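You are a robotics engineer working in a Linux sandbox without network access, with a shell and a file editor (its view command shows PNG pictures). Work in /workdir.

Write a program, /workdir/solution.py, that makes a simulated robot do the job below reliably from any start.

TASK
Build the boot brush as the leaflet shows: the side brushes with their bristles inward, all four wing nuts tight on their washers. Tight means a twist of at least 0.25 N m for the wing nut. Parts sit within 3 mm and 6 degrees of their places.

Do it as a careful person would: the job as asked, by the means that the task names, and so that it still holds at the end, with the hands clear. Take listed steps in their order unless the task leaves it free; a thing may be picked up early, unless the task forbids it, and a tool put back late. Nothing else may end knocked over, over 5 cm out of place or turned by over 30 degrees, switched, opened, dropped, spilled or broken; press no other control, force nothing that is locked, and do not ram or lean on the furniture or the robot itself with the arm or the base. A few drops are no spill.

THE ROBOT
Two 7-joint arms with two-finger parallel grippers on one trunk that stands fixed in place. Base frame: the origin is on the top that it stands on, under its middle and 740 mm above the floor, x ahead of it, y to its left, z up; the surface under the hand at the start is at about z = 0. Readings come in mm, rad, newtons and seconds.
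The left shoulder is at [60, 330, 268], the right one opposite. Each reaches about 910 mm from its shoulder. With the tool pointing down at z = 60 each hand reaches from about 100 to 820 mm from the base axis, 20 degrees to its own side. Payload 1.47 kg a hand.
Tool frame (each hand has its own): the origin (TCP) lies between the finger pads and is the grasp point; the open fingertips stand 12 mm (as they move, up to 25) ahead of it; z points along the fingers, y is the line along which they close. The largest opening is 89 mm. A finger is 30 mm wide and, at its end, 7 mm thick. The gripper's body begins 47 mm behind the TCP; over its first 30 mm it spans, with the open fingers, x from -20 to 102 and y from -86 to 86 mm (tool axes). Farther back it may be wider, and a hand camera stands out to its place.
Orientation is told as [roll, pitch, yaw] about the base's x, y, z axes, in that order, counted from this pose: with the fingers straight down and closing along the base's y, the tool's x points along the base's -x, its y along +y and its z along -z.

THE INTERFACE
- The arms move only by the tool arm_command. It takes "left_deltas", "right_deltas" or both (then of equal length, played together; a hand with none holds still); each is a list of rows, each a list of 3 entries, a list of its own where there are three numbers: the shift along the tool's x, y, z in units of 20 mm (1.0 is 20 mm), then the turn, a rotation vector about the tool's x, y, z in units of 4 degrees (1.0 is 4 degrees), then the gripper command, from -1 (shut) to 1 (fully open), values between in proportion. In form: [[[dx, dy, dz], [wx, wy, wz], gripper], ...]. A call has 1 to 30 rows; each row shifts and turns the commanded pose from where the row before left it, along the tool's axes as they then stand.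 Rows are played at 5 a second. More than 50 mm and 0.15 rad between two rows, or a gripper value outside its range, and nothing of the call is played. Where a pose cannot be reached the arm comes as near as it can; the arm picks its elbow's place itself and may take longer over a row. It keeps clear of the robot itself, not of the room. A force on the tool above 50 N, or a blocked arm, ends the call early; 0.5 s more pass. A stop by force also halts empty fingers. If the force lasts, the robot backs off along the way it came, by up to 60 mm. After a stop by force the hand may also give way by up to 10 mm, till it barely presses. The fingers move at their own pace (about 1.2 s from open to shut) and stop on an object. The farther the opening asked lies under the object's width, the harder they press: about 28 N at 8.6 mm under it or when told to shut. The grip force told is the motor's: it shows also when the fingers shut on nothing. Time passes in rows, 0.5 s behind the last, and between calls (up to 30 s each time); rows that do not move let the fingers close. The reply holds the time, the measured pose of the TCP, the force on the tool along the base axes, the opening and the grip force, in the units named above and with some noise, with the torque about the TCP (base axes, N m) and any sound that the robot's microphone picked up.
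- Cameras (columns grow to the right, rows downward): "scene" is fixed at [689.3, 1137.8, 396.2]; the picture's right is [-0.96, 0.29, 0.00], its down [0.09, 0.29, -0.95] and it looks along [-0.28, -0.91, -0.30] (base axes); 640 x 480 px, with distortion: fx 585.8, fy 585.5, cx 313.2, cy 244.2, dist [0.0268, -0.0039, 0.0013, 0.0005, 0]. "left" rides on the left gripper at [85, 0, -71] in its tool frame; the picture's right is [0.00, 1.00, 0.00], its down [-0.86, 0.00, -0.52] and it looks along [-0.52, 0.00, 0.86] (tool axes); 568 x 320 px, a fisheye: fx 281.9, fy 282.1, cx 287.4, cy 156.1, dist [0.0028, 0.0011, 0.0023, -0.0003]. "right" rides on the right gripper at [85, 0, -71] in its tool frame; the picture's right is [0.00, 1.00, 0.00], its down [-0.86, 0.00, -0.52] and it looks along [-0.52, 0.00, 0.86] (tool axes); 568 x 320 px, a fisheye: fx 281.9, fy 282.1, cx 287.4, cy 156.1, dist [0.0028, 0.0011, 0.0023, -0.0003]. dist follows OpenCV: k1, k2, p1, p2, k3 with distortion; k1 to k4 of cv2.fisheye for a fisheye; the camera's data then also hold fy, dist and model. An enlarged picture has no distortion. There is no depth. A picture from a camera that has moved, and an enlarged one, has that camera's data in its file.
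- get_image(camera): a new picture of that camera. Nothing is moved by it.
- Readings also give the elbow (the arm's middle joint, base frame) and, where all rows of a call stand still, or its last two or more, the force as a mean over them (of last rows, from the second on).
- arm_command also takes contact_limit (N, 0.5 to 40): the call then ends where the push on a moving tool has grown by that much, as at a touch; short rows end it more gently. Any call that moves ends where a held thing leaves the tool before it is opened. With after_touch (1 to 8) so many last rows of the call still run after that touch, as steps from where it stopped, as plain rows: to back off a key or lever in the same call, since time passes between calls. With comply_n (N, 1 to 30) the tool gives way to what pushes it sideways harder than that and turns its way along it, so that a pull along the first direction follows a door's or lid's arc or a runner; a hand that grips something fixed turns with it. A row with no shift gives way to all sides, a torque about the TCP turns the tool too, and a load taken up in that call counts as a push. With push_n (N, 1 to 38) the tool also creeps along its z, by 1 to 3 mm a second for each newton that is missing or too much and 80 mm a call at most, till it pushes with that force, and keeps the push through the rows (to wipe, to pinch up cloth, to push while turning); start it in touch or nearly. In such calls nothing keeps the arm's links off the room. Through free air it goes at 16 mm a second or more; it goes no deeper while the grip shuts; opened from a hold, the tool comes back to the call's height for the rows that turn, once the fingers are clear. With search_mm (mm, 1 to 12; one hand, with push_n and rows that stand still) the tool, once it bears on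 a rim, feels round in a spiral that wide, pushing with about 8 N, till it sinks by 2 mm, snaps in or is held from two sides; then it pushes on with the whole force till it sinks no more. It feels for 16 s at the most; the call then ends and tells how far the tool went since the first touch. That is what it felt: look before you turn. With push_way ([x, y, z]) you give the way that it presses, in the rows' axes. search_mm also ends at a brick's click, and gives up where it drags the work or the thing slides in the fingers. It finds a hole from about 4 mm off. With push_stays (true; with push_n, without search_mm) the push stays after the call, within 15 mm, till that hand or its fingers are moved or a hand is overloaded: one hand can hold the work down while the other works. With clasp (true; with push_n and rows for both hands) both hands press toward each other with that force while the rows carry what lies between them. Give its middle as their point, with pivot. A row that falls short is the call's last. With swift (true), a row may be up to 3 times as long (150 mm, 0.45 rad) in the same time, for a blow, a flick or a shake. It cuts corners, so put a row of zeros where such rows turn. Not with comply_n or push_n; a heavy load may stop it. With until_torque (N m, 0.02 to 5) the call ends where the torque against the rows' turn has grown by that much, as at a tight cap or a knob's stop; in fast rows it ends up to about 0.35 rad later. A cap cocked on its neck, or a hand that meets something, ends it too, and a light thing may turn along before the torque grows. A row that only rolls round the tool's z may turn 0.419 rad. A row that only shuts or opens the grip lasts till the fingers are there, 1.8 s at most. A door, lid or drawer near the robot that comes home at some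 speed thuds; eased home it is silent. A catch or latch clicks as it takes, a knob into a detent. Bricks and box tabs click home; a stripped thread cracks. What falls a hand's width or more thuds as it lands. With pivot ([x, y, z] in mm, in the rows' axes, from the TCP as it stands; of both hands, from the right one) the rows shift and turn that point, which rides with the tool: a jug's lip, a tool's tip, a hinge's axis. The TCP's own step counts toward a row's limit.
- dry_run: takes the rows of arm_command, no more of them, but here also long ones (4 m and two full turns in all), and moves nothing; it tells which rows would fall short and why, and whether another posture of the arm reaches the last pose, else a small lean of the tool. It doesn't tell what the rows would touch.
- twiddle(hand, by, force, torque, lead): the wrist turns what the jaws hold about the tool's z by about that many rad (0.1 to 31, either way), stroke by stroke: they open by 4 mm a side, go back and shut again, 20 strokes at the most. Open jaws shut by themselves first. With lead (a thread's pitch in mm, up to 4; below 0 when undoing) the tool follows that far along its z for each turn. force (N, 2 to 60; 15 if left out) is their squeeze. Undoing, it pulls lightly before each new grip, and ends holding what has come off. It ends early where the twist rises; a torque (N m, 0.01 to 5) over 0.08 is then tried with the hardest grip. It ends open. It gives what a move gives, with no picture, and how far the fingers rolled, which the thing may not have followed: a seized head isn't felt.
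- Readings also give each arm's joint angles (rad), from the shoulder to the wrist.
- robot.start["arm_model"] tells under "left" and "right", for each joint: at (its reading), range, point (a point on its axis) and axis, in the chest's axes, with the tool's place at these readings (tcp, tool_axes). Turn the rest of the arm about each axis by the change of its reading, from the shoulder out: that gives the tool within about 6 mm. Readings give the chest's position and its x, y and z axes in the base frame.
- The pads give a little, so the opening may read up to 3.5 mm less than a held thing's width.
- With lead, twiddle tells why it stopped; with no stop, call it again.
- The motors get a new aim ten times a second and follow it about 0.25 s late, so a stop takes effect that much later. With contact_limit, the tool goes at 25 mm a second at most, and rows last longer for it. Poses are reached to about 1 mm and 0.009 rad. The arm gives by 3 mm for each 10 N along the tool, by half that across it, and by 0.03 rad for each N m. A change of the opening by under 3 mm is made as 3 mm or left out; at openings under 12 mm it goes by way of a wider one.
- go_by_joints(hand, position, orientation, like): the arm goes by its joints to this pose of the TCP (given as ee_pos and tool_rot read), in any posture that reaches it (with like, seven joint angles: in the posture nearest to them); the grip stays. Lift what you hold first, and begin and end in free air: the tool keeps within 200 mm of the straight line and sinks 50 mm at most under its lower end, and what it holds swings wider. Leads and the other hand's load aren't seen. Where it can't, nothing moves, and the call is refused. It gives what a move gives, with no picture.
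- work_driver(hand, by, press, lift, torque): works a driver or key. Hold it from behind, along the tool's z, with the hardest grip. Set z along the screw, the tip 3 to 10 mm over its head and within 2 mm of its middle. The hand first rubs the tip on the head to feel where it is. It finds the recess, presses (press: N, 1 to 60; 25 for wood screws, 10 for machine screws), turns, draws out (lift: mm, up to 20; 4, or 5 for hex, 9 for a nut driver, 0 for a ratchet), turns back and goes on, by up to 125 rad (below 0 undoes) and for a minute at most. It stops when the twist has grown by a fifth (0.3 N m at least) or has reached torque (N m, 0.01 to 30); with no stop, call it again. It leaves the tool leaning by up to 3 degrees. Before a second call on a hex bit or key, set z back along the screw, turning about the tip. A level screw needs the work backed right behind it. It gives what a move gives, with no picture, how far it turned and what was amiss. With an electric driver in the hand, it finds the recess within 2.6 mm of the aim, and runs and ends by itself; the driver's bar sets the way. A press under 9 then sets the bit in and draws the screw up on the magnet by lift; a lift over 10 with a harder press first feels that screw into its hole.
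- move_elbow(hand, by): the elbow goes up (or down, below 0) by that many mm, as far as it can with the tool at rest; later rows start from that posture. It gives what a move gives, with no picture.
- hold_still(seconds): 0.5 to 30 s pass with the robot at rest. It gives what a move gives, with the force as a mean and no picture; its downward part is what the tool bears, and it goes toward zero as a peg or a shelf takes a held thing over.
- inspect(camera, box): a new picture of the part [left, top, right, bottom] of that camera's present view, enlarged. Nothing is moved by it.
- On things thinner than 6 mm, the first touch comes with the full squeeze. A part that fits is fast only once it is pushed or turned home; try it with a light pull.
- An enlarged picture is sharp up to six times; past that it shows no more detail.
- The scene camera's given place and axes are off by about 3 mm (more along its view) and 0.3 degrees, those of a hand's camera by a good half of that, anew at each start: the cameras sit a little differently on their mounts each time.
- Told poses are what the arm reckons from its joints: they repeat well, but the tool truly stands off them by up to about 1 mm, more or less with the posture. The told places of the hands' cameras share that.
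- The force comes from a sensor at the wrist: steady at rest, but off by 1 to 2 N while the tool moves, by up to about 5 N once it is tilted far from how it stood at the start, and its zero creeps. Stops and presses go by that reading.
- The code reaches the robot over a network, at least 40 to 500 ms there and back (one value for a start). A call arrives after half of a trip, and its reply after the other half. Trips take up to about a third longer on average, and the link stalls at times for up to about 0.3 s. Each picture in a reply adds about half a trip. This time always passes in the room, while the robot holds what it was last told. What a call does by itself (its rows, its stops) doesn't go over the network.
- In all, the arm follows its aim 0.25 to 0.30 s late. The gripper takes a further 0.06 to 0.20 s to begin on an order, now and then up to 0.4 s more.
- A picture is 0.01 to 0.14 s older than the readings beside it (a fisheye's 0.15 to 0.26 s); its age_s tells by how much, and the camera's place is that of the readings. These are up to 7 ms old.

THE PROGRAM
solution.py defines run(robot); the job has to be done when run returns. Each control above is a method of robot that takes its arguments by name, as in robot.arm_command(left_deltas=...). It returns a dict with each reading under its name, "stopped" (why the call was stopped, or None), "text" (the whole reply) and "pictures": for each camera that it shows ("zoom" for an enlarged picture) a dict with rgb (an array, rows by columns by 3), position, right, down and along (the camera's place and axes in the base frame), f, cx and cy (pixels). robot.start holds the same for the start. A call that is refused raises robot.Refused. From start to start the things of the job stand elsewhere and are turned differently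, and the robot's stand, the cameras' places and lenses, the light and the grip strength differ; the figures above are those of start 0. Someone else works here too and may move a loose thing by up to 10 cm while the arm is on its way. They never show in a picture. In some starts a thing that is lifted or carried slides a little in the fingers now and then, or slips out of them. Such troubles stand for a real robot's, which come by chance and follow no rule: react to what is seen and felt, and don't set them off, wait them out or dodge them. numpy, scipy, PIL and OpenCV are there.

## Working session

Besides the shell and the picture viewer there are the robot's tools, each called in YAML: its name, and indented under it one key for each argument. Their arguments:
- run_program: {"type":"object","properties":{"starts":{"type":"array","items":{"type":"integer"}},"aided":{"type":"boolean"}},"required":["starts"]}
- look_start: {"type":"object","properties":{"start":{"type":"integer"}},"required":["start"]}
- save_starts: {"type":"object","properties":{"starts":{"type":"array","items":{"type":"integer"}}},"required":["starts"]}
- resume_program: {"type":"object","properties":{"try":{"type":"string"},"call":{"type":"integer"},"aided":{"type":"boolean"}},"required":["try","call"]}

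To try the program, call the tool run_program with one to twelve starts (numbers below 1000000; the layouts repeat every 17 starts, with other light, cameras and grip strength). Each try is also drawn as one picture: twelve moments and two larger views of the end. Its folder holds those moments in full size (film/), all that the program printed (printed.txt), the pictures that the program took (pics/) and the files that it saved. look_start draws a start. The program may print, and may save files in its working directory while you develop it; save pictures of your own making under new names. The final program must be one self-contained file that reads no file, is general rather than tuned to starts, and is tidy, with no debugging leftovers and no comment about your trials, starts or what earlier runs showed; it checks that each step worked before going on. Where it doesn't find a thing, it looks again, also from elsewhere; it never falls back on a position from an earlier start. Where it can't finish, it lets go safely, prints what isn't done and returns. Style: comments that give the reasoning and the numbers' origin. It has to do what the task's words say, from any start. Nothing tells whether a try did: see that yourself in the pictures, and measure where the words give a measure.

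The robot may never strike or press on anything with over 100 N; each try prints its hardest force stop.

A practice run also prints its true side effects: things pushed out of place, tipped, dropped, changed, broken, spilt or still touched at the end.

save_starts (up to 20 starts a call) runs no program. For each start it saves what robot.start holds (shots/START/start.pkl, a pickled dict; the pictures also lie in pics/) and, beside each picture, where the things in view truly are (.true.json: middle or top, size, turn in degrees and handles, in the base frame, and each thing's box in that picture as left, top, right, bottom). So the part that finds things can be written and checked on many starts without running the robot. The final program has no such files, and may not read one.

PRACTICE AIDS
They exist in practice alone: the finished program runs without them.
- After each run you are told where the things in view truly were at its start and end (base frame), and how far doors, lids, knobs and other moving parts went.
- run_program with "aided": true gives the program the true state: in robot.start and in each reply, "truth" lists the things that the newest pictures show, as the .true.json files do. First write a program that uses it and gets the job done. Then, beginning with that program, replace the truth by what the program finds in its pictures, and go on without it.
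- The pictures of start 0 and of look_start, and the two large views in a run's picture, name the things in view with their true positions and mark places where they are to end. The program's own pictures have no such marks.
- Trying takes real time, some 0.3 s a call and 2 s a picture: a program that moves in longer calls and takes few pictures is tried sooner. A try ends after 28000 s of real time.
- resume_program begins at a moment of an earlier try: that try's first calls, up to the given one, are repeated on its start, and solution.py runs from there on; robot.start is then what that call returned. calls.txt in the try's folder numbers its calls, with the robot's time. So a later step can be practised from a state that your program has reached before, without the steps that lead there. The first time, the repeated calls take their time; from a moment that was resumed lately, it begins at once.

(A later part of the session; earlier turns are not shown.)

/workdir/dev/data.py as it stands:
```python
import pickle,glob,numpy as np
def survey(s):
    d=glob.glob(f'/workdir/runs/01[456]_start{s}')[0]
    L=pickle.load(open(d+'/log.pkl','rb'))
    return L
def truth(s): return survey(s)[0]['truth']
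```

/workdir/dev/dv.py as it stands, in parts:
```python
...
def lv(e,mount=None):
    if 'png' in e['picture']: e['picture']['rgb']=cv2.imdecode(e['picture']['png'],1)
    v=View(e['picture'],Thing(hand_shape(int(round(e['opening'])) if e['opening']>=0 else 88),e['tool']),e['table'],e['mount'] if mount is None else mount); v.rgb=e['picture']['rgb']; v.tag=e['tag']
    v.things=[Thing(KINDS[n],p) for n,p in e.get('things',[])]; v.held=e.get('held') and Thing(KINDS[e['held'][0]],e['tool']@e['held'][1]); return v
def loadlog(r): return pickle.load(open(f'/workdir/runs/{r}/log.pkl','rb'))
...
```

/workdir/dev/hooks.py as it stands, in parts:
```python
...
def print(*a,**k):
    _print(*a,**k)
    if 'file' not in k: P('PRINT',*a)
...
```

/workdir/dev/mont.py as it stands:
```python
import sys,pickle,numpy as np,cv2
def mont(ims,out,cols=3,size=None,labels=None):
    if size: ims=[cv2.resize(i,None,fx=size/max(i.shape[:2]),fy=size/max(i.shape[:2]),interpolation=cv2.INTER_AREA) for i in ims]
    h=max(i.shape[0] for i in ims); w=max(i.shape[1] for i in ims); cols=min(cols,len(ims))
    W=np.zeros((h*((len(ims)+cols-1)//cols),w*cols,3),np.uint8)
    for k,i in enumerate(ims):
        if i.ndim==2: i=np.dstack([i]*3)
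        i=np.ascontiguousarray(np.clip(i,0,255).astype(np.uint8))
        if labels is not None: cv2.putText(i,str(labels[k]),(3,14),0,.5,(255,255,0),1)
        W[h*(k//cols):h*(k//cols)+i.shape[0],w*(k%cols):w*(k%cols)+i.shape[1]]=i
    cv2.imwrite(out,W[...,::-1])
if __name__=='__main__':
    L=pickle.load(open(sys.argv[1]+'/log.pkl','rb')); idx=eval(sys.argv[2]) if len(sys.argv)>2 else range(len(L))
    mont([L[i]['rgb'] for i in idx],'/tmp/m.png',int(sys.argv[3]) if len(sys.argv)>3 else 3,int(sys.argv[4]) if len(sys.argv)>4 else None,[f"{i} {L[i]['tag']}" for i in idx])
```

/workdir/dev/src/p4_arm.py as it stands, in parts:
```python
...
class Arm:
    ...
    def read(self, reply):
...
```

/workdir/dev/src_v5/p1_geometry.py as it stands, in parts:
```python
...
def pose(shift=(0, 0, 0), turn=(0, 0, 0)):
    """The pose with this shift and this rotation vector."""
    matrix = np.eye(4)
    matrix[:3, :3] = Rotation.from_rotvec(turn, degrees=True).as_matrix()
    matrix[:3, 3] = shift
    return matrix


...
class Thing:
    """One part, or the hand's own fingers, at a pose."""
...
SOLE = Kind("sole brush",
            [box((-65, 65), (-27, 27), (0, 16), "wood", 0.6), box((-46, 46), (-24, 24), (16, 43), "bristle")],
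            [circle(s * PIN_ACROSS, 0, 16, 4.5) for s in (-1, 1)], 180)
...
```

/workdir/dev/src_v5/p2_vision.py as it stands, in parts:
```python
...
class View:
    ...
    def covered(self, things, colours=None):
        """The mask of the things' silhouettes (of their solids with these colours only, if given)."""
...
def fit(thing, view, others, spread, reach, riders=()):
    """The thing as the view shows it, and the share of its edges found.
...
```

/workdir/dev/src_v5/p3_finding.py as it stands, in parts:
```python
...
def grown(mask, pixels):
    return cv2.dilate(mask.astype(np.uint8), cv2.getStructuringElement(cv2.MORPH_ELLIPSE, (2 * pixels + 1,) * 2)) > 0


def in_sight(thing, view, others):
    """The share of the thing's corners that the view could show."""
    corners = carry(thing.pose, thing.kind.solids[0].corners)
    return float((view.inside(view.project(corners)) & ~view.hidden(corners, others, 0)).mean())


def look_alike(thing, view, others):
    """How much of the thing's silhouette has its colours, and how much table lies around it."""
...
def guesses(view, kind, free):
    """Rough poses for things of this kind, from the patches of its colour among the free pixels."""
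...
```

```bash
cd /workdir && cat dev/src/p4_arm.py dev/hooks.py; ls; ls runs | tail -20
```

```text
# --------------------------------------------------------------------------
# The arms
# --------------------------------------------------------------------------

TRAVEL_Z = 245.0        # of the TCP: the bottom of a carried side brush clears the studs by 75 mm
GUARD_Z = 190.0         # below this the hand or its load could meet a stud, so it feels its way down
LANE = 360.0            # this far from its shoulder the hand can turn freely, clear of the robot and the leaflet
LANE_ENDS = 60.0        # to either side of straight ahead; beyond, the robot's own post and other arm are near
FOLDED = 240.0          # this far from its shoulder an idle hand waits
ROW_SHIFT, ROW_TURN = 40.0, 7.5                          # per row, a little under what a row may do
WRIST = 247.0, 76.0     # the wrist lies this far behind the TCP, and beside the tool's axis
FULL_STRETCH = 635.0    # shoulder to wrist; the elbow is straight at 649
LEAST_RADIUS = 175.0    # nearer than this to the shoulder, the top of the hand meets the folded arm
LOWEST_WRIST = 175.0    # its housing then passes over the studs
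EASY_JOINTS = (0, 0, 0, 1.8, 0, 1.3, 0)                  # rad: elbow up, the hand straight ahead and pointing down
LIGHT_PUSH = 4.0        # twice as much tilts a washer in the fingers
WRIST_STOP = 25.0       # the last joint ends where the camera faces the shoulder; keep this far from there


def steps_to(start, goal, stride=ROW_SHIFT, twist=ROW_TURN):
    """The poses of a straight move, one per row."""
    distance, angle = apart(start, goal)
    count = int(max(1, np.ceil(distance / stride), np.ceil(angle / twist)))
    turn = rotation_of(inverse(start) @ goal)
    path = []
    for share in np.arange(1, count + 1) / count:
        step = start @ pose(turn=turn * share)
        step[:3, 3] = start[:3, 3] + (goal[:3, 3] - start[:3, 3]) * share
        path.append(step)
    return path


def lean_of(tool):
    """How far the hand is from pointing straight down."""
    return np.degrees(np.arccos(np.clip(-tool[2, 2], -1, 1)))


def is_steep(tool):
    return lean_of(tool) > 35


def drawn_back(tool, by):
    return tool @ pose((0, 0, -by))


def raised(tool, by):
    return upright(0, 0, by) @ tool


def at_height(tool, z):
    return raised(tool, z - tool[2, 3])


class Arm:
    """One arm.  Rows are steps from the commanded pose, so that pose is kept here as the aim."""

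    def __init__(self, robot, side):
        self.robot, self.side = robot, side
        self.shoulder = np.add(robot.start["arm_model"][side]["point"][0], robot.start["chest position"])
        self.read(robot.start)
        self.aim, self.asked = self.tool, self.opening
        self.lane = LANE
        self.table = None                                 # the table's colour in this hand's camera
        self.mount = np.zeros(6)                          # how the camera sits off its told place

    def read(self, reply):
        def reading(name):
            return np.array(reply[f"{self.side}_{name}"], float)

        self.tool = pose(reading("ee_pos"), Rotation.from_euler("xyz", reading("tool_rot")).as_rotvec(degrees=True))
        self.tool = self.tool @ DOWN
        self.opening, self.force, self.torque = float(reading("opening")), reading("wrist_force"), reading("torque")
        self.joints = reading("joint angles")

    # -- what the arm can do

    def bearing(self, position):
        return np.degrees(np.arctan2(*(np.asarray(position)[1::-1] - self.shoulder[1::-1])))

    def wind(self, tool):
        """How far the wrist is wound from its stop, 0 to 360."""
        return (heading(tool) - self.bearing(tool[:3, 3])) % 360

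    def radius(self, position):
        return np.linalg.norm(position[:2] - self.shoulder[:2])

    def wrist(self, tool):
        """Where the wrist is: it lies on the side of the tool that faces the shoulder."""
        side = carry(inverse(tool), self.shoulder)[:2]
        return carry(tool, (*side * WRIST[1] / np.linalg.norm(side), -WRIST[0]))

    def stretch(self, tool):
        return np.linalg.norm(self.wrist(tool) - self.shoulder)

    def spread(self, tool):
        """The level distance from the shoulder to the top of the hand."""
        return self.radius(carry(tool, (0, 0, -WRIST[0])))

    def suits(self, tool):
        """Whether the pose is within the arm's easy range.  Fingers in line with the forearm would flip the wrist."""
        if is_steep(tool) and self.radius(tool[:3, 3] + tool[:3, 2]) - self.radius(tool[:3, 3]) > 0.3:
            return False
        return (WRIST_STOP <= self.wind(tool) <= 360 - WRIST_STOP and self.spread(tool) > LEAST_RADIUS
                and self.stretch(tool) < FULL_STRETCH and self.wrist(tool)[2] > LOWEST_WRIST)

    def at_radius(self, tool, radius):
        """The pose, moved level toward the shoulder or away from it."""
        outward = tool[:2, 3] - self.shoulder[:2]
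        return upright(*outward * (radius / np.linalg.norm(outward) - 1)) @ tool

    def drawn_in(self, tool):
        """The pose, moved toward the shoulder until it is in reach."""
        while self.stretch(tool) >= FULL_STRETCH and self.radius(tool[:3, 3]) > self.lane:
            tool = self.at_radius(tool, self.radius(tool[:3, 3]) - 4)
        return tool

    def in_lane(self, bearing, z, wind, lean=(0, 0, 0)):
        """The hand's pose in the lane round the shoulder; lean is its rotation from pointing straight down."""
        position = carry(upright(*self.shoulder[:2], z, bearing), (self.lane, 0, 0))
        return pose(position, (0, 0, bearing + wind)) @ pose(turn=lean) @ DOWN

    def onto_lane(self, tool):
        """The nearest pose in the lane, with the wrist wound the same and without a steep tilt."""
        tool = hand_pose(tool[:3, 3], heading(tool)) if is_steep(tool) else tool
        bearing, shoulder = self.bearing(tool[:3, 3]), upright(*self.shoulder[:2])
        excess = bearing - np.clip(bearing, -LANE_ENDS, LANE_ENDS)
        return shoulder @ upright(0, 0, 0, -excess) @ inverse(shoulder) @ self.at_radius(tool, self.lane)

    def swing(self, start, goal):
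        """The poses of a move along the lane, in which the wrist turns the way round that avoids its stop."""
        first, last = (np.array([self.bearing(end[:3, 3]), end[2, 3], self.wind(end),
                                 *rotation_of(upright(0, 0, 0, -heading(end)) @ end @ DOWN)]) for end in (start, goal))
        change = last - first
        change[0] = wrapped(change[0])
        distance = np.hypot(np.radians(change[0]) * self.lane, change[1])
        angle = np.hypot(change[0] + change[2], np.linalg.norm(change[3:]))
        count = int(max(1, np.ceil(distance / ROW_SHIFT), np.ceil(angle / ROW_TURN)))
        return [self.in_lane(*step[:3], step[3:]) for step in np.linspace(first, first + change, count + 1)[1:]]

    def route(self, start, goal):
        """Up to the travel height, into the lane, along it, out of it, and down."""
        leave, arrive = (self.drawn_in(at_height(end, max(TRAVEL_Z, end[2, 3]))) for end in (start, goal))
        joined, left = self.onto_lane(leave), self.onto_lane(arrive)
        return (steps_to(start, leave) + steps_to(leave, joined) + self.swing(joined, left)
                + steps_to(left, arrive) + steps_to(arrive, goal))

    def rows(self, path):
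        moves = [inverse(a) @ b for a, b in zip([self.aim, *path], path)]
        grip = float(np.clip(2 * self.asked / FULL_OPENING - 1, -1, 1))
        return [[(move[:3, 3] / 20).tolist(), (rotation_of(move) / 4).tolist(), grip] for move in moves]

    def can_follow(self, path):
        """Asks the robot, which also knows its own body, whether it could follow the path."""
        picks = np.unique(np.linspace(0, len(path) - 1, 30).round().astype(int))
        try:
            reply = self.robot.dry_run(**{f"{self.side}_deltas": self.rows([path[i] for i in picks])})
        except self.robot.Refused:                        # more than it will look ahead
            return False
        return "fall short" not in reply["text"]

    # -- moving

    def play(self, path, **options):
        """Plays the poses as rows; returns why the robot stopped early, or None."""
        for first in range(0, len(path), 30):
            part = path[first:first + 30]
            reply = self.robot.arm_command(**{f"{self.side}_deltas": self.rows(part)}, **options)
            self.read(reply)
            self.aim = part[-1]
            distance, angle = apart(self.aim, self.tool)
            if reply["stopped"]:
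                self.aim = self.tool                      # the robot goes on from where it came to
                return reply["stopped"]
            if distance > 15 or angle > 5 or ("out of reach" in reply["text"] and distance > 2.5):
                self.aim = self.tool
                raise Setback(f"the {self.side} arm fell short of its aim")
        return None

    def follow(self, path, **options):
        """A move through free air, with a row at rest to let the arm arrive."""
        stopped = self.play(path + path[-1:], **options)
        if stopped:
            raise Setback(f"the arm {stopped}")

    def go(self, goal):
        """A move to anywhere, above the things on the table."""
        path = self.route(self.aim, goal)
        last_high = max(index for index, step in enumerate(path) if step[2, 3] > GUARD_Z)
        self.follow(path[:last_high + 1])
        # Rows go along the tool's axes, so a slight lean adds up on a long way.
        if apart(self.aim, self.tool)[0] > 2:
            self.aim = self.tool
        if last_high + 1 < len(path):
            self.follow(steps_to(self.aim, goal, 10), contact_limit=5)

    def fold_away(self):
        """Draws the hand in before its shoulder, camera to the outside.  It feels its way, as a wall may be near."""
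        self.lane = FOLDED
        self.follow(self.route(self.aim, self.in_lane(0, 400, 270 if self.side == "left" else 90)), contact_limit=10)

    def untwist(self):
        """The arm picks its own posture.  If that has drifted far, it is brought back to elbow up and wrist unflipped."""
        if np.abs(self.joints - EASY_JOINTS)[[0, 2, 4]].max() < 1.9:
            return
        home, high = self.in_lane(0, 400, 180), at_height(self.onto_lane(self.aim), 400)
        for path in (self.route(self.aim, home), self.route(self.aim, high), steps_to(self.aim, at_height(self.aim, 400))):
            if self.can_follow(path):
                self.follow(path)
                break
        try:
            reply = self.robot.go_by_joints(hand=self.side, position=home[:3, 3].tolist(), like=list(EASY_JOINTS),
                                            orientation=Rotation.from_matrix((home @ DOWN)[:3, :3]).as_euler("xyz").tolist())
        except self.robot.Refused:
            return
        self.read(reply)
        self.aim = self.tool if reply["stopped"] else home

    def shift(self, goal, stride=ROW_SHIFT):
        self.follow(steps_to(self.aim, goal, stride))

    def rise(self, z=TRAVEL_Z):
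        if self.aim[2, 3] < z - 1:
            self.shift(self.drawn_in(at_height(self.aim, z)))

    def settle(self, goal):
        """Goes to a pose nearby and trims the aim by what the readings still lack.

        The joints stick by about half a mm, so a full correction would only hunt to and fro.
        """
        self.shift(goal)
        for _ in range(2):
            lack = inverse(self.tool) @ goal
            if np.linalg.norm(lack[:3, 3]) < 0.6 and np.linalg.norm(rotation_of(lack)) < 0.25:
                break
            self.shift(self.aim @ pose(0.7 * lack[:3, 3], 0.7 * rotation_of(lack)))

    def sink(self, depth, limit, stride=5.0):
        """Goes straight down until something resists with that force; tells whether something did."""
        goal = raised(self.aim, -depth)
        return self.play(steps_to(self.aim, goal, stride) + [goal], contact_limit=limit) is not None

    def reach_down(self, goal, gap):
        """Lowers the open fingers round a part.  The aim is trimmed that far above the goal, before they pass its top."""
        touched = self.sink(self.aim[2, 3] - goal[2, 3] - gap, 4)
        if not touched:
            self.settle(raised(goal, gap))
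            touched = self.sink(gap, 4)
        if touched and self.tool[2, 3] > goal[2, 3] + 1.5:
            raise Setback("the fingers met something on their way down")
        if touched:                                       # the table
            self.shift(raised(self.aim, 0.7))

    def hold(self, goal):
        """A small step and a rest, after which the force and torque read are steady means."""
        return self.play([goal] * 3)

    def wiggle(self, radius):
        """Rubs the held part once round a small circle, under the push that it has."""
        ring = [upright(*point) @ self.aim for point in circle(0, 0, 0, radius, 10)]
        self.play(ring + [ring[0], self.aim], contact_limit=8)
        self.hold(self.aim)

    def ease(self, depth, unloaded):
        """Creeps down under a light push and gives way to what pushes sideways; tells whether it got that deep.

        So the bevels of pin and hole lead a part in from 2 mm off, without tilting it in the fingers.
        Where it stands on a flat edge, nothing leads it, and it is wiggled.
        unloaded: the force and torque that were read with the part hanging free.
        """
        goal, heights, radii = self.tool[2, 3] - depth, [], [1.2, 1.7, 2.2]
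        for _ in range(50):
            heights.append(self.tool[2, 3])
            if heights[-1] <= goal:
                return True
            if len(heights) > 4 and heights[-5] - heights[-1] < 0.4:
                if not radii:
                    break
                self.wiggle(radii.pop(0))
                heights = heights[-1:]
            force, torque = self.force - unloaded[0], self.torque - unloaded[1]
            # The arm gives by 0.3 mm per N along the tool, 0.15 across it and 1.7 degrees per N m.
            shift = np.clip((0.25 * force[0], 0.25 * force[1], 0.3 * (force[2] - LIGHT_PUSH)), -1.2, 1.2)
            here = upright(*self.aim[:3, 3])
            self.hold(here @ upright(*shift, np.clip(1.7 * torque[2], -0.4, 0.4)) @ inverse(here) @ self.aim)
        return False

    def grip(self, opening):
        self.asked = float(np.clip(opening, 0, FULL_OPENING))
        return self.play([self.aim])

    def rest(self, seconds=0.6):
        """Stands still, after which the force and torque are steady means."""
        self.read(self.robot.hold_still(seconds=seconds))

    # -- looking

    def hand(self):
        return Thing(hand_shape(int(np.clip(round(self.opening), 0, 89))), self.tool)

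    def viewpoint(self, target, distance, wind, tilt):
        """The hand's pose from which the camera looks at the target from that far."""
        tool = hand_pose(target, 0)
        for _ in range(4):
            tool = hand_pose((0, 0, 0), self.bearing(tool[:3, 3]) + wind, tilt)
            tool[:3, 3] = target - carry(tool @ CAMERA, (0, 0, distance))
        return tool

    def look(self):
        """A picture of the largest square in view that the gripper's body stays out of."""
        picture = self.robot.inspect(camera=self.side, box=[135, 0, 439, 304])["pictures"]["zoom"]
        if self.table is None:
            self.table = table_colour(picture["rgb"])
        return View(picture, self.hand(), self.table, self.mount)




# ---- dev hooks
import pickle as _pk, traceback as _tb, time as _time, sys as _sys
np.set_printoptions(precision=2,suppress=True,linewidth=190)
LOG=[]; TAG=['']; _F=open('trace.txt','w'); _N=[0]; _T=[0.]; _TRUTH=[None]; _JOB=[None]; _J=[None]
def P(*a): print(f'[{_N[0]} {_T[0]:.0f}s]',*a,file=_F,flush=True)
_print=print
def print(*a,**k):
    _print(*a,**k)
    if 'file' not in k: P('PRINT',*a)
class _Rob:
    def __init__(s,r): s._r=r; s.start=r.start; s.Refused=r.Refused
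    def __getattr__(s,n):
        f=getattr(s._r,n)
        def g(**k):
            r=f(**k); _N[0]+=1; _T[0]=r.get('time_s',_T[0])
            if 'left_joint angles' in r: _J[0]=np.array(r['left_joint angles'])
            if 'truth' in r: _TRUTH[0]=r['truth']
            extra=[l for l in r['text'].split('\n') if l and not l.startswith(('left_','right_','left joints','right joints','chest','time_s','stopped in'))]
            if n=='arm_command' and (r['stopped'] or extra): P('   stop:',(r['stopped'] or '')[:70],extra)
            if n=='go_by_joints': P('   JOINTS',_J[0],r['stopped'],extra)
            if n=='dry_run' and 'fall short' in r['text']: P('   dry:',r['text'][:150])
            return r
        return g
def _kn(k): return k.name+(str(sum(FALLEN.values(),[]).index(k)) if k.pitch else '')
_View_init=View.__init__
def _vi(self,picture,hand,table,mount):
    _View_init(self,picture,hand,table,mount); self.n=len(LOG); j=_JOB[0]
    d={k:picture[k] for k in('f','cx','cy')}; d['png']=cv2.imencode('.png',picture['rgb'])[1]
    LOG.append(dict(picture=d,tool=hand.pose,opening=hand.kind.solids[4].corners[:,1].max()*-2,table=table,mount=np.array(mount),tag=_sys._getframe(2).f_code.co_name,call=_N[0],
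        things=[(_kn(t.kind),t.pose) for t in j.bench.things()] if j and j.bench.base else [],held=(_kn(j.held.kind),j.held.pose.copy()) if j and j.held else None,truth=_TRUTH[0]))
View.__init__=_vi
def dump(): _pk.dump(LOG,open('log.pkl','wb'))
def _d(a,b): m=inverse(a)@b; return f'{m[:3,3]} {rotation_of(m)}'
_fit=fit
def fit(thing,view,others,spread,reach,riders=()):
    r=_fit(thing,view,others,spread,reach,riders); c=_sys._getframe(1).f_code.co_name
    if c not in('on_table','<listcomp>'): P(f'  fit {c} #{view.n}',thing.kind.name,_d(thing.pose,r[0].pose),f'{r[1]:.2f}',np.round(look_alike(r[0],view,others),2))
    return r
def _wrap(cls,name,after=None,before=None):
    f=getattr(cls,name)
    def g(s,*a,**k):
        if before: before(s,*a,**k)
        r=f(s,*a,**k)
        if after: after(s,r,*a,**k)
        return r
    setattr(cls,name,g)
def _st(a): return f'at {a.tool[:3,3]} e {_d(a.aim,a.tool)} F {a.force} T {a.torque} op {a.opening}'
_wrap(Job,'__init__',lambda s,r,*a:_JOB.__setitem__(0,s))
def tilt_of(tool): return np.degrees(np.arcsin(tool[2, 0]))
_wrap(Job,'calibrate',lambda s,r:P('mount',s.arm.mount,len(r),'base',s.bench.base.pose[:2,3],round(heading(s.bench.base.pose),1)))
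_wrap(Job,'survey',lambda s,r:P('survey',[(t.kind.name[:3],*t.pose[:2,3].round().astype(int).tolist(),round(t.score,2)) for t in s.bench.loose]))
_wrap(Job,'choose',lambda s,r,k,se:P('=====',k.name,'pick',r[0].tool[:3,3].round(),f'wind {s.arm.wind(r[0].tool):.0f} tilt {tilt_of(r[0].tool):.0f} worth {r[0].worth-5*r[0].target.score:.1f} g',r[0].grasp.tool[:3,3],r[0].grasp.cost,k.pitch,'seat',r[1].target[:2,3] if r[1].target.ndim>1 else r[1].target,f'wind {s.arm.wind(r[1].tool):.0f} worth {r[1].worth:.1f}'))
_wrap(Arm,'sink',lambda s,r,*a:P('  sink',np.round(a,1),r,_st(s)))
_wrap(Arm,'hold',lambda s,r,g:P('    hold',_st(s)))
_wrap(Arm,'ease',lambda s,r,d,u:P('  ease',round(d,1),r),lambda s,d,u:P('  ease from'))
_wrap(Screwing,'regrip',lambda s,r:P('  regrip',_st(s.arm)))
_wrap(Job,'seen_at',lambda s,r,p:P('  seen_at',p.kind.name,r and _d(p.pose,r.pose)))
_wrap(Job,'locate_base',lambda s,r:P('  base',s.bench.base.pose[:2,3],round(heading(s.bench.base.pose),1)))
_wrap(Arm,'grip',lambda s,r,o:o==0 and P('  grip',s.opening,s.force))
_wrap(Arm,'settle',lambda s,r,g:P('  settled',_d(g,s.tool)))
_wrap(Job,'take',lambda s,r,p:P('  taken',s.held.pose[:3,3],_st(s.arm),'J',_J[0]))
_wrap(Screwing,'turn',lambda s,r,a,*b,**k:a>0 and P('  turn',round(a),round(s.arm.wind(s.arm.tool)),_st(s.arm)))
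_wrap(Bench,'note',lambda s,r,v:s.upset and P(f'  note #{v.n}',[(_kn(t.kind)[:18],*t.pose[:2,3].round().astype(int).tolist(),round(t.score,2)) for t in s.loose if t.kind.pitch or t.score<.6]))
_run=run
def run(robot):
    t=_time.time()
    try: _run(_Rob(robot))
    except Exception: _print(_tb.format_exc()); P(_tb.format_exc())
    finally: P('END',_time.time()-t,_time.process_time()); dump()
_wrap(Arm,'wiggle',lambda s,r,a:P('  WIGGLE',a,_st(s)))
def _tl(T): return round(float(np.degrees(np.arccos(np.clip(T[2,2],-1,1)))))
def _tr(st):
    k=st.kind; c=carry(st.pose,(k.corners.min(0)+k.corners.max(0))/2); T=min((t for t in _TRUTH[0] or [] if k.name in t['name']),key=lambda t:np.linalg.norm(t['centre']-c),default=None)
    return f'{carry(inverse(_JOB[0].bench.base.pose),c).round()} tilt {_tl(st.pose)} sc {st.score:.2f}'+(f' err {(c-T["centre"]).round()} true tilt {T["tilt"]}' if T else '')
_find_stray=find_stray
def find_stray(kind,views,bench,around):
    r=_find_stray(kind,views,bench,around); P('STRAY',kind.name,f'#{views[0].n}-{views[-1].n}',np.round(around[:2]),r and _tr(r)); return r
_wrap(Job,'plan',lambda s,r,a,b:_sys._getframe(2).f_code.co_name=='rescue' and P('PLAN',len(a),len(b),r and f'w {r[0].grasp.width:.0f} {r[0].grasp.tool[:3,3].round()} lean {lean_of(r[0].tool):.0f} -> {r[1].target.round()} lean {lean_of(r[1].tool):.0f} tilt {_tl(r[1].tool@inverse(r[0].grasp.tool))}'))
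__pycache__
dev
pics
runs
shots
solution.py
start0
037_start110
037_start111
038_start0
038_start1
038_start10
038_start11
038_start2
038_start3
038_start4
038_start5
038_start6
038_start7
038_start8
038_start9
039_start1
039_start2
039_start3
039_start4
039_start5
039_start6
```

```bash
cd /workdir && grep -E "STRAY|PLAN|DROP|RESULT|TRUTH|SETBACK|note|PRINT" runs/039_start1/trace.txt | cut -c1-210; cat dev/ev.py dev/tstray2.py
```

```text
[55 100s] DROP sole brush [-34.59  -0.77 246.1 ]
[62 108s]   note #13 [('wing nut', 687, 491, 0.51)]
[65 115s]   note #14 [('wing nut', 188, -74, 0.58), ('wing nut', 687, 492, 0.54), ('wing nut', 705, 441, 0.51)]
[65 115s] TRUTH [(55, 15, 52, 21), (-201, 26, 22, 0)]
[77 142s] STRAY sole brush #15-18 [383. 205.] [53. 15. 53.] tilt 18 sc 0.42 err [-1. -2.  1.] true tilt 21
[92 173s] STRAY sole brush #15-23 [434. 277.] [53. 15. 53.] tilt 18 sc 0.37 err [-1. -1.  1.] true tilt 21
[95 173s] PLAN 20 240 w 48 [-0.  0. 44.] lean 18 -> [307. 490.   0.] lean 0 tilt 0
[116 230s]   note #24 [('wing nut', 188, -74, 0.58), ('wing nut', 687, 492, 0.54), ('wing nut', 705, 441, 0.51)]
[123 239s]   note #25 [('wing nut', 188, -74, 0.58), ('wing nut', 687, 492, 0.54)]
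[126 245s]   note #26 [('wing nut', 188, -74, 0.58), ('wing nut', 687, 492, 0.54)]
[126 245s] TRUTH [(114, 253, 22, 0), (-200, 26, 22, 0)]
[126 245s] RESULT ['sole brush', True, 'OK']
[132 254s]   note #27 [('wing nut', 188, -74, 0.58), ('wing nut', 687, 492, 0.54)]
[142 273s] DROP sole brush [-35.84  -0.27 126.7 ]
[149 282s]   note #29 [('wing nut', 188, -74, 0.58), ('wing nut', 687, 492, 0.54)]
[152 288s]   note #30 [('wing nut', 687, 492, 0.54)]
[152 288s] TRUTH [(114, 253, 22, 0), (-34, -2, 52, 7)]
[164 314s] STRAY sole brush #31-34 [382. 204.] [-34.  -1.  50.] tilt 9 sc 0.35 err [-1. -0. -2.] true tilt 7
[179 346s] STRAY sole brush #31-39 [383. 204.] [-35.  -1.  53.] tilt 7 sc 0.25 err [-1. -0.  1.] true tilt 7
[182 346s] PLAN 20 240 w 48 [-0.  0. 44.] lean 7 -> [507. 650.   0.] lean 0 tilt 0
[201 404s]   note #40 [('wing nut', 687, 492, 0.54)]
[208 414s]   note #41 [('wing nut', 687, 492, 0.54)]
[211 421s]   note #42 []
[211 421s] TRUTH [(114, 253, 22, 0), (369, 226, 22, 0)]
[223 446s] STRAY sole brush #43-46 [507. 650.] [369. 227.  21.] tilt 3 sc 0.71 err [ 0.  0. -1.] true tilt 0
[240 484s] STRAY sole brush #43-51 [508. 650.] [369. 226.  21.] tilt 1 sc 0.72 err [ 0. -0. -1.] true tilt 0
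[243 484s] PLAN 20 240 w 48 [-0.  0. 44.] lean 1 -> [507. 650.   0.] lean 0 tilt 0
[263 544s]   note #52 []
[270 554s]   note #53 []
[273 561s]   note #54 []
[273 561s] TRUTH [(114, 253, 22, 0), (366, 226, 22, 0)]
[285 587s] STRAY sole brush #55-58 [507. 650.] [367. 227.  21.] tilt 4 sc 0.64 err [ 0.  1. -1.] true tilt 0
[302 625s] STRAY sole brush #55-63 [506. 649.] [366. 226.  21.] tilt 0 sc 0.67 err [ 0.  0. -1.] true tilt 0
[305 625s] PLAN 20 240 w 48 [-0.  0. 50.] lean 0 -> [507. 650.   0.] lean 0 tilt 0
[326 687s]   note #64 []
[333 697s]   note #65 []
[336 704s]   note #66 []
[336 704s] TRUTH [(114, 253, 22, 0), (368, 227, 22, 0)]
[348 730s] STRAY sole brush #67-70 [507. 650.] [368. 226.  22.] tilt 1 sc 0.68 err [1. 0. 0.] true tilt 0
[365 768s] STRAY sole brush #67-75 [508. 650.] [368. 226.  22.] tilt 1 sc 0.70 err [ 0.  0. -0.] true tilt 0
[368 768s] PLAN 20 240 w 48 [-0.  0. 44.] lean 1 -> [507. 650.   0.] lean 0 tilt 0
[392 837s]   note #76 []
[399 847s]   note #77 []
[402 854s]   note #78 []
[402 854s] TRUTH [(114, 253, 22, 0), (368, 229, 22, 0)]
[414 879s] STRAY sole brush #79-82 [507. 650.] [368. 228.  22.] tilt 1 sc 0.70 err [ 0. -0.  0.] true tilt 0
[431 916s] STRAY sole brush #79-87 [506. 651.] [368. 228.  22.] tilt 1 sc 0.73 err [ 1. -0. -0.] true tilt 0
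[434 916s] PLAN 20 240 w 48 [ 9. -0. 53.] lean 15 -> [507. 650.   0.] lean 15 tilt 0
[458 978s]   note #88 []
[458 978s] RESULT ['sole brush', True, True, True, True, True]
[464 986s]   note #89 []
[475 1005s] DROP sole brush [ 35.99   1.19 126.  ]
[482 1014s]   note #91 []
[485 1019s]   note #92 [('wing nut', 704, 439, 0.59)]
[485 1019s] TRUTH [(-81, 2, 44, 180), (365, 228, 22, 0)]
[497 1043s] STRAY sole brush #93-96 [431. 256.] [-80.   1.  44.] tilt 178 sc 0.69 err [2. 0. 0.] true tilt 180
[512 1074s] STRAY sole brush #93-101 [350. 174.] [-80.   2.  44.] tilt 179 sc 0.73 err [2. 0. 0.] true tilt 180
[515 1074s] PLAN 20 240 w 54 [-15.   0.  -6.] lean 1 -> [307. 490.   0.] lean 60 tilt 120
[535 1133s]   note #102 [('wing nut', 704, 439, 0.59)]
[542 1143s]   note #103 [('wing nut', 239, 479, 0.48)]
[545 1151s]   note #104 []
[545 1151s] TRUTH [(113, 268, 26, 97), (366, 228, 22, 0)]
[545 1151s] RESULT ['sole brush', True, 'OK']
[551 1160s]   note #105 []
[560 1178s] DROP scraper [100.03   5.01 214.7 ]
[567 1187s]   note #107 [('wing nut', 240, 479, 0.46)]
[570 1193s]   note #108 [('wing nut', 706, 440, 0.58), ('wing nut', 687, 492, 0.55), ('wing nut', 240, 479, 0.46)]
[570 1193s] TRUTH [(-9, 34, 31, 106), (-268, 40, 20, 0)]
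[582 1220s] STRAY scraper #109-112 [474. 304.] [-8. 34. 35.] tilt 37 sc 0.00 err [2. 1. 4.] true tilt 106
[594 1246s] STRAY scraper #113-116 [407. 229.] [-8. 35. 35.] tilt 37 sc 0.14 err [1. 1. 4.] true tilt 106
[609 1277s] STRAY scraper #113-121 [377. 248.] [-10.  35.  40.] tilt 25 sc 0.00 err [-0.  0.  9.] true tilt 106
[609 1277s] RESULT ['scraper', False]
[610 1287s] PRINT Not done: 2 x sole brush to fit, 2 x scraper to fit, 4 x spacer to fit, 2 x side brush to fit, 4 x washer to fit, 4 x wing nut to fit, 4 x wing nut to tighten.
exec(open('/workdir/dev/dv.py').read())
ims=[];lab=[]; k=KINDS[sys.argv[2]]
for r,s,idx in eval(sys.argv[1]):
  L=loadlog(f'{r}_start{s}')
  for j in idx:
    v=lv(L[j]); B=bench_of(s%17); B.things=lambda:v.things; E=Evidence(v,B)
    cs=[MATERIALS.index(c) for c in dict.fromkeys(so.colour for so in k.solids)]
    g=E.gains[cs].max(0); im=np.dstack([128+127*E.gains[cs[0]],128+127*E.gains[cs[-1]],128+127*g]); c=int(sys.argv[3]); w=np.s_[c:570-c,c:570-c]
    ims+=[v.rgb[w],im[w]]; lab+=[f'{s}.{j}','']
mont(ims,'/tmp/m.png',8,230,lab)
exec(open('/workdir/dev/dv.py').read())
import re,time
def cases(pat,kinds):
    for f in sorted(glob.glob(f'/workdir/runs/{pat}/trace.txt')):
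        for l in open(f):
            m=re.search(r'STRAY (\D+) #(\d+)-(\d+) \[([^\]]*)\]',l)
            if m and re.search(kinds,m.group(1)): yield f.split('/')[-2],m.group(1),int(m.group(2)),int(m.group(3)),[float(x) for x in m.group(4).split()]
def one(c):
    r,n,a,b,at=c; L=loadlog(r); es=L[a:b+1]; vs=[lv(e) for e in es]; k=KINDS[n]; B=bench_of(int(r.split('start')[1])%17); B.things=lambda:vs[0].things
    t=time.time(); st=find_stray(k,vs,B,at); o=f'{r[1:3]}.{r[9:]} {n[:6]} #{a}-{b}'
    if not st: return o+' None'
    c=carry(st.pose,(k.corners.min(0)+k.corners.max(0))/2); T=min((t for e in es for t in e['truth'] if n in t['name']),key=lambda t:np.linalg.norm(t['centre']-c),default=dict(centre=c+99,tilt=-1))
    return o+f' sc {st.score:.2f} e{np.linalg.norm(c-T["centre"]):.0f} {np.degrees(np.arccos(st.pose[2,2])):.0f}/{T["tilt"]}'
from multiprocessing import Pool
O=Pool(2).map(one,list(cases(*sys.argv[1:3])),1)
for i in range(0,len(O),2): print(' | '.join(O[i:i+2]))
```

```bash
cd /workdir && cat dev/dv.py | head -60; cat > /tmp/a.py <<'E'
exec(open('/workdir/dev/dv.py').read())
L=loadlog('039_start1')
ims=[];lab=[]
for j in (24,40,42,54,102,104):
    v=lv(L[j]); ims.append(v.rgb); lab.append(str(j))
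    others=v.things
    free = ~grown(v.covered([v.hand, *others]), 2)
    gs=guesses(v,SOLE,free)
    print(j,[g[:2,3].round() for g in gs])
    for g in gs:
        th,sh=fit(Thing(SOLE,g),v,others,(7,7,0,0,0,6),14); print('   ',th.pose[:2,3].round(),round(sh,2),np.round(look_alike(th,v,others),2),in_sight(th,v,[]))
mont(ims,'/tmp/m.png',3,420,lab)
E
python3 /tmp/a.py
```

```text
import sys,glob; sys.path.insert(0,'/workdir/dev')
exec(''.join(open(f).read() for f in sorted(glob.glob('/workdir/dev/src/p*.py'))))
from data import *
from mont import mont
np.set_printoptions(precision=2,suppress=True,linewidth=170)
def mkview(p,table,mount=np.zeros(6)):
    h=p['hand']; st=p['state']; T=np.eye(4); T[:3,:3]=Rotation.from_euler('xyz',st[h+'_tool_rot']).as_matrix()@np.diag([-1,1,-1]); T[:3,3]=st[h+'_ee_pos']
    v=View(p,Thing(hand_shape(max(0,round(st[h+'_opening']))),T),table,mount); v.rgb=p['rgb']; return v
KN={'boot brush base':BASE,'sole brush':SOLE,'mud scraper':SCRAPER,'side brush':SIDE,'green spacer':SPACER,'thick washer':WASHER,'wing nut':NUT}
def true_things(T):
    out=[]
    for t in T:
        k=KN[t['name']]; P=upright(*t['centre'][:2],t['foot_top_z'][0],t['yaw']+(90 if k in(SOLE,SCRAPER) else 0))
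        if k is SIDE: P=P@upright(0,-14.5)
        out.append(Thing(k,P))
    return out
def draw(v,things,others=(),scale=1,hand=False):
    im=cv2.resize(v.rgb,None,fx=scale,fy=scale,interpolation=cv2.INTER_CUBIC).copy()
    for t in things:
        P,_,c=model_edges(t,v,[o for o in others if o is not t])
        for q in v.project(carry(t.pose,P)): cv2.circle(im,tuple(((q+.5)*scale-.5).round().astype(int)),0 if scale<2 else 1,(255,0,255),-1)
    if hand:
        m=cv2.resize(v.covered([v.hand]).astype(np.uint8),None,fx=scale,fy=scale); cv2.drawContours(im,cv2.findContours(m,cv2.RETR_LIST,cv2.CHAIN_APPROX_NONE)[0],-1,(0,255,0),1)
    return im
KINDS={k.name:k for k in(BASE,*PARTS)}|{k.name+str(i):k for i,k in enumerate(sum(FALLEN.values(),[]))}
def lv(e,mount=None):
    if 'png' in e['picture']: e['picture']['rgb']=cv2.imdecode(e['picture']['png'],1)
    v=View(e['picture'],Thing(hand_shape(int(round(e['opening'])) if e['opening']>=0 else 88),e['tool']),e['table'],e['mount'] if mount is None else mount); v.rgb=e['picture']['rgb']; v.tag=e['tag']
    v.things=[Thing(KINDS[n],p) for n,p in e.get('things',[])]; v.held=e.get('held') and Thing(KINDS[e['held'][0]],e['tool']@e['held'][1]); return v
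def loadlog(r): return pickle.load(open(f'/workdir/runs/{r}/log.pkl','rb'))
def bench_of(s):
    d=pickle.load(open('/workdir/dev/benches.pkl','rb'))[s]; B=Bench(); B.base=Thing(BASE,d['base']); B.room=d['room']; B.spots=d['spots']
    for n,p,sc in d['loose']: t=Thing(KINDS[n],p); t.score=sc; B.loose.append(t)
    return B
def tilt_of(tool): return np.degrees(np.arcsin(tool[2, 0]))
24 [array([307., 487.])]
    [309. 489.] 1.0 [0.86 1.  ] 1.0
40 []
42 []
54 []
102 [array([304., 490.])]
    [293. 497.] 0.43 [0.71 0.9 ] 1.0
104 [array([506., 650.]), array([306., 489.])]
    [506. 649.] 1.0 [0.88 1.  ] 0.6666666666666666
    [299. 494.] 0.55 [0.72 0.93] 1.0
```

View /tmp/m.png

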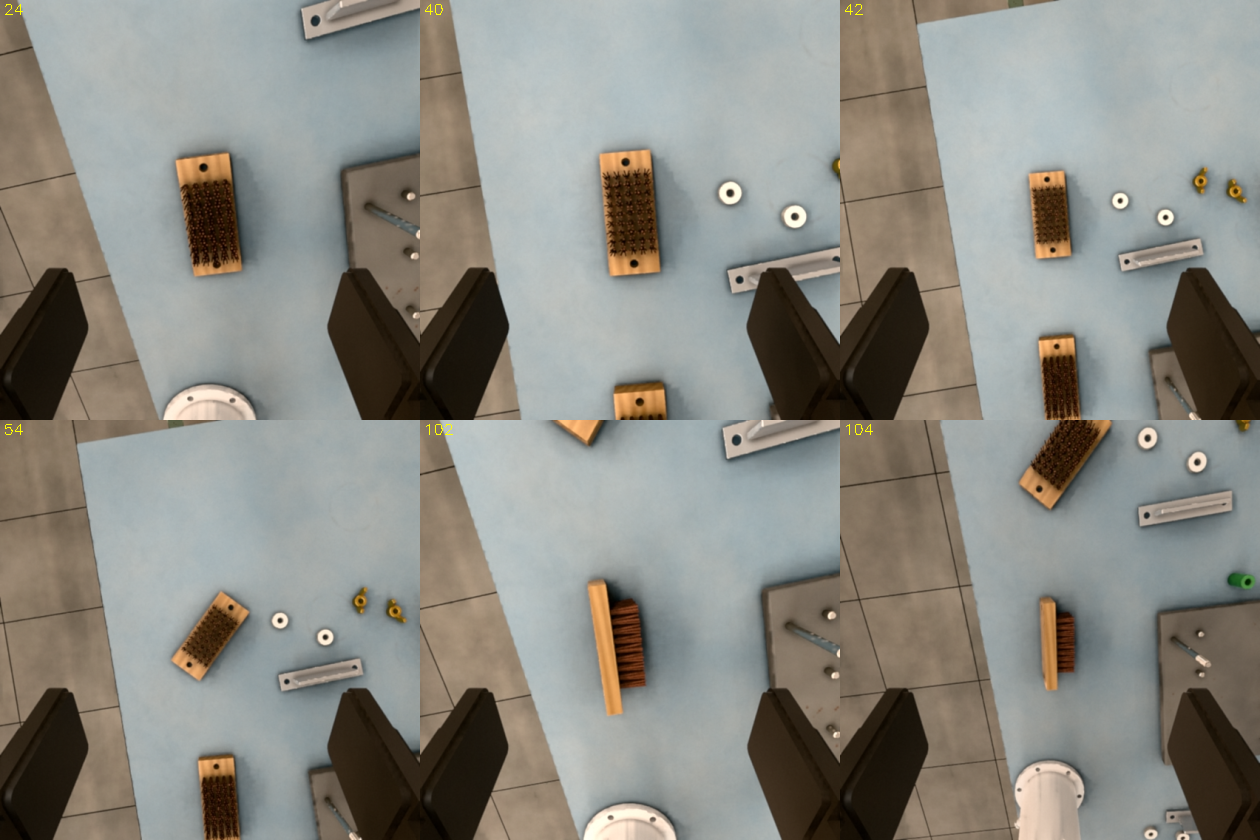

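```bash
cd /workdir && sed -n 1,110p dev/src/p2_vision.py; cat > /tmp/a.py <<'E'
exec(open('/workdir/dev/dv.py').read())
L=loadlog('039_start1')
ims=[];lab=[]
for j in (24,40,42,54):
    v=lv(L[j]); w=np.s_[170:400,170:400]
    ims+=[v.rgb[w],np.dstack([v.classes['bristle'],v.classes['wood'],v.classes['brass']])[w]*255]; lab+=[str(j),'']
mont(ims,'/tmp/m.png',4,300,lab)
E
python3 /tmp/a.py
```

```text
# --------------------------------------------------------------------------
# Pictures
# --------------------------------------------------------------------------

def log_colour(rgb):
    """Per pixel: redness, blueness (both against green) and lightness, as logarithms.

    A colour cast or another exposure only adds a constant to these.
    """
    log = np.log(rgb.astype(np.float32) + 8)             # the 8 calms the grain in dark pixels
    return np.dstack([log[..., 0] - log[..., 1], log[..., 2] - log[..., 1], log[..., 1]])


def table_colour(rgb):
    """The table's colour in a picture from high up, where it is the bluest large area."""
    colour = log_colour(cv2.GaussianBlur(rgb, (0, 0), 1)).reshape(-1, 3)
    colour = colour[colour[:, 2] > np.percentile(colour[:, 2], 30)]
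    blue = colour[:, 1] - colour[:, 0]
    return np.median(colour[blue > np.percentile(blue, 70)], axis=0)


def ramp(value, zero, one):
    return np.clip((value - zero) / (one - zero), 0, 1)


class View:
    """An enlarged (so undistorted) picture with the camera's pose and the hand in front of it."""

    def __init__(self, picture, hand, table, mount):
        self.f, self.centre = picture["f"], np.array([picture["cx"], picture["cy"]])
        self.told = hand.pose @ CAMERA
        self.camera = nudged(self.told, mount)
        self.hand = hand
        self.colour = log_colour(cv2.GaussianBlur(picture["rgb"].astype(np.float32), (0, 0), 0.7)) - np.float32(table)
        self.size = np.array(self.colour.shape[1::-1])
        self.classes = self.classify()

    def classify(self):
        """How much each pixel looks like each material, from 0 to 1.

        Against the table, (redness, blueness) is about (0.15, -0.11) for anything grey,
        (0.4, -0.55) for wood, (0.35, -1.1) for brass, (0.75, -0.6) for the dark bristles
        and (-0.5, -0.65) for the spacers.  Each ramp lies between two of these.
        """
        red, blue, light = np.moveaxis(self.colour, 2, 0)
        warm = red - blue
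        green = ramp(-red - blue, 0.3, 0.8) * ramp(red, 0.05, -0.15)
        table = ramp(warm, 0.17, 0.05) * ramp(red + blue, -0.4, -0.2) * ramp(light, -1.7, -1.3)
        usual, bright = np.percentile(light[table > 0.5], (50, 85)) if (table > 0.5).mean() > 0.1 else (0.0, 0.3)
        shiny = ramp(light - bright, 0.1, 0.25)           # steel may mirror the table's blue, but is lighter
        light, table = light - usual, table * (1 - shiny)
        brown = ramp(warm, 0.4, 0.8) * ramp(red, 0.05, 0.2)
        bristle = brown * ramp(red + 0.25 * blue, 0.35, 0.48) * ramp(light, -0.6, -1.0)
        grey = np.maximum(ramp(warm, 0.06, 0.18), shiny) * ramp(warm, 0.62, 0.42) * (1 - green) * ramp(light, -1.6, -1.2)
        return {"table": table, "green": green, "bristle": bristle, "grey": grey,
                "wood": brown * (1 - bristle) * ramp(light, -1.9, -1.4),
                "brass": brown * (1 - bristle) * ramp(light, -2.1, -1.6) * (0.6 + 0.4 * ramp(blue, -0.6, -0.95))}

    def pixels(self, seen):
        """The pixels of points given in the camera's frame."""
        return self.centre + self.f * seen[..., :2] / np.maximum(seen[..., 2:], 1.0)

    def project(self, points):
        return self.pixels(carry(inverse(self.camera), points))

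    def onto(self, pixels, z):
        """The points at height z that these pixels show."""
        flat = (np.atleast_2d(pixels) - self.centre) / self.f
        rays = np.c_[flat, np.ones(len(flat))] @ self.camera[:3, :3].T
        return self.camera[:3, 3] + rays * (z - self.camera[2, 3]) / rays[:, 2:]

    def inside(self, pixels, border=3):
        return ((pixels >= border) & (pixels < self.size - border)).all(-1)

    def hidden(self, points, things, swell):
        """Which points lie behind the hand or behind one of the things, taken a little larger."""
        hidden = np.zeros(len(points), bool)
        for thing in [self.hand, *things]:
            back = inverse(thing.pose)
            eye, local = carry(back, self.camera[:3, 3]), carry(back, points)
            for solid in thing.kind.solids:
                if solid.gap(eye[None])[0] > swell:       # not the camera's own housing
                    hidden |= solid.crossing(eye, local, swell) < 1
        return hidden

    def covered(self, things, colours=None):
        """The mask of the things' silhouettes (of their solids with these colours only, if given)."""
        mask = np.zeros(self.size[::-1], np.uint8)
        for thing in things:
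            to_camera = inverse(self.camera) @ thing.pose
            for solid in thing.kind.solids:
                seen = carry(to_camera, solid.corners)
                seen = seen[seen[:, 2] > 15]
                if len(seen) > 2 and (colours is None or solid.colour in colours):
                    cv2.fillConvexPoly(mask, cv2.convexHull(self.pixels(seen).round().astype(np.int32)), 1)
        return mask > 0


def sample(image, pixels):
    at = pixels.astype(np.float32)
    return cv2.remap(image, at[..., 0], at[..., 1], cv2.INTER_LINEAR, borderMode=cv2.BORDER_REPLICATE)


# --------------------------------------------------------------------------
# Fitting a model to the edges in pictures
# --------------------------------------------------------------------------

def model_edges(thing, view, others):
    """Points on the thing's edges that the view should show.
```

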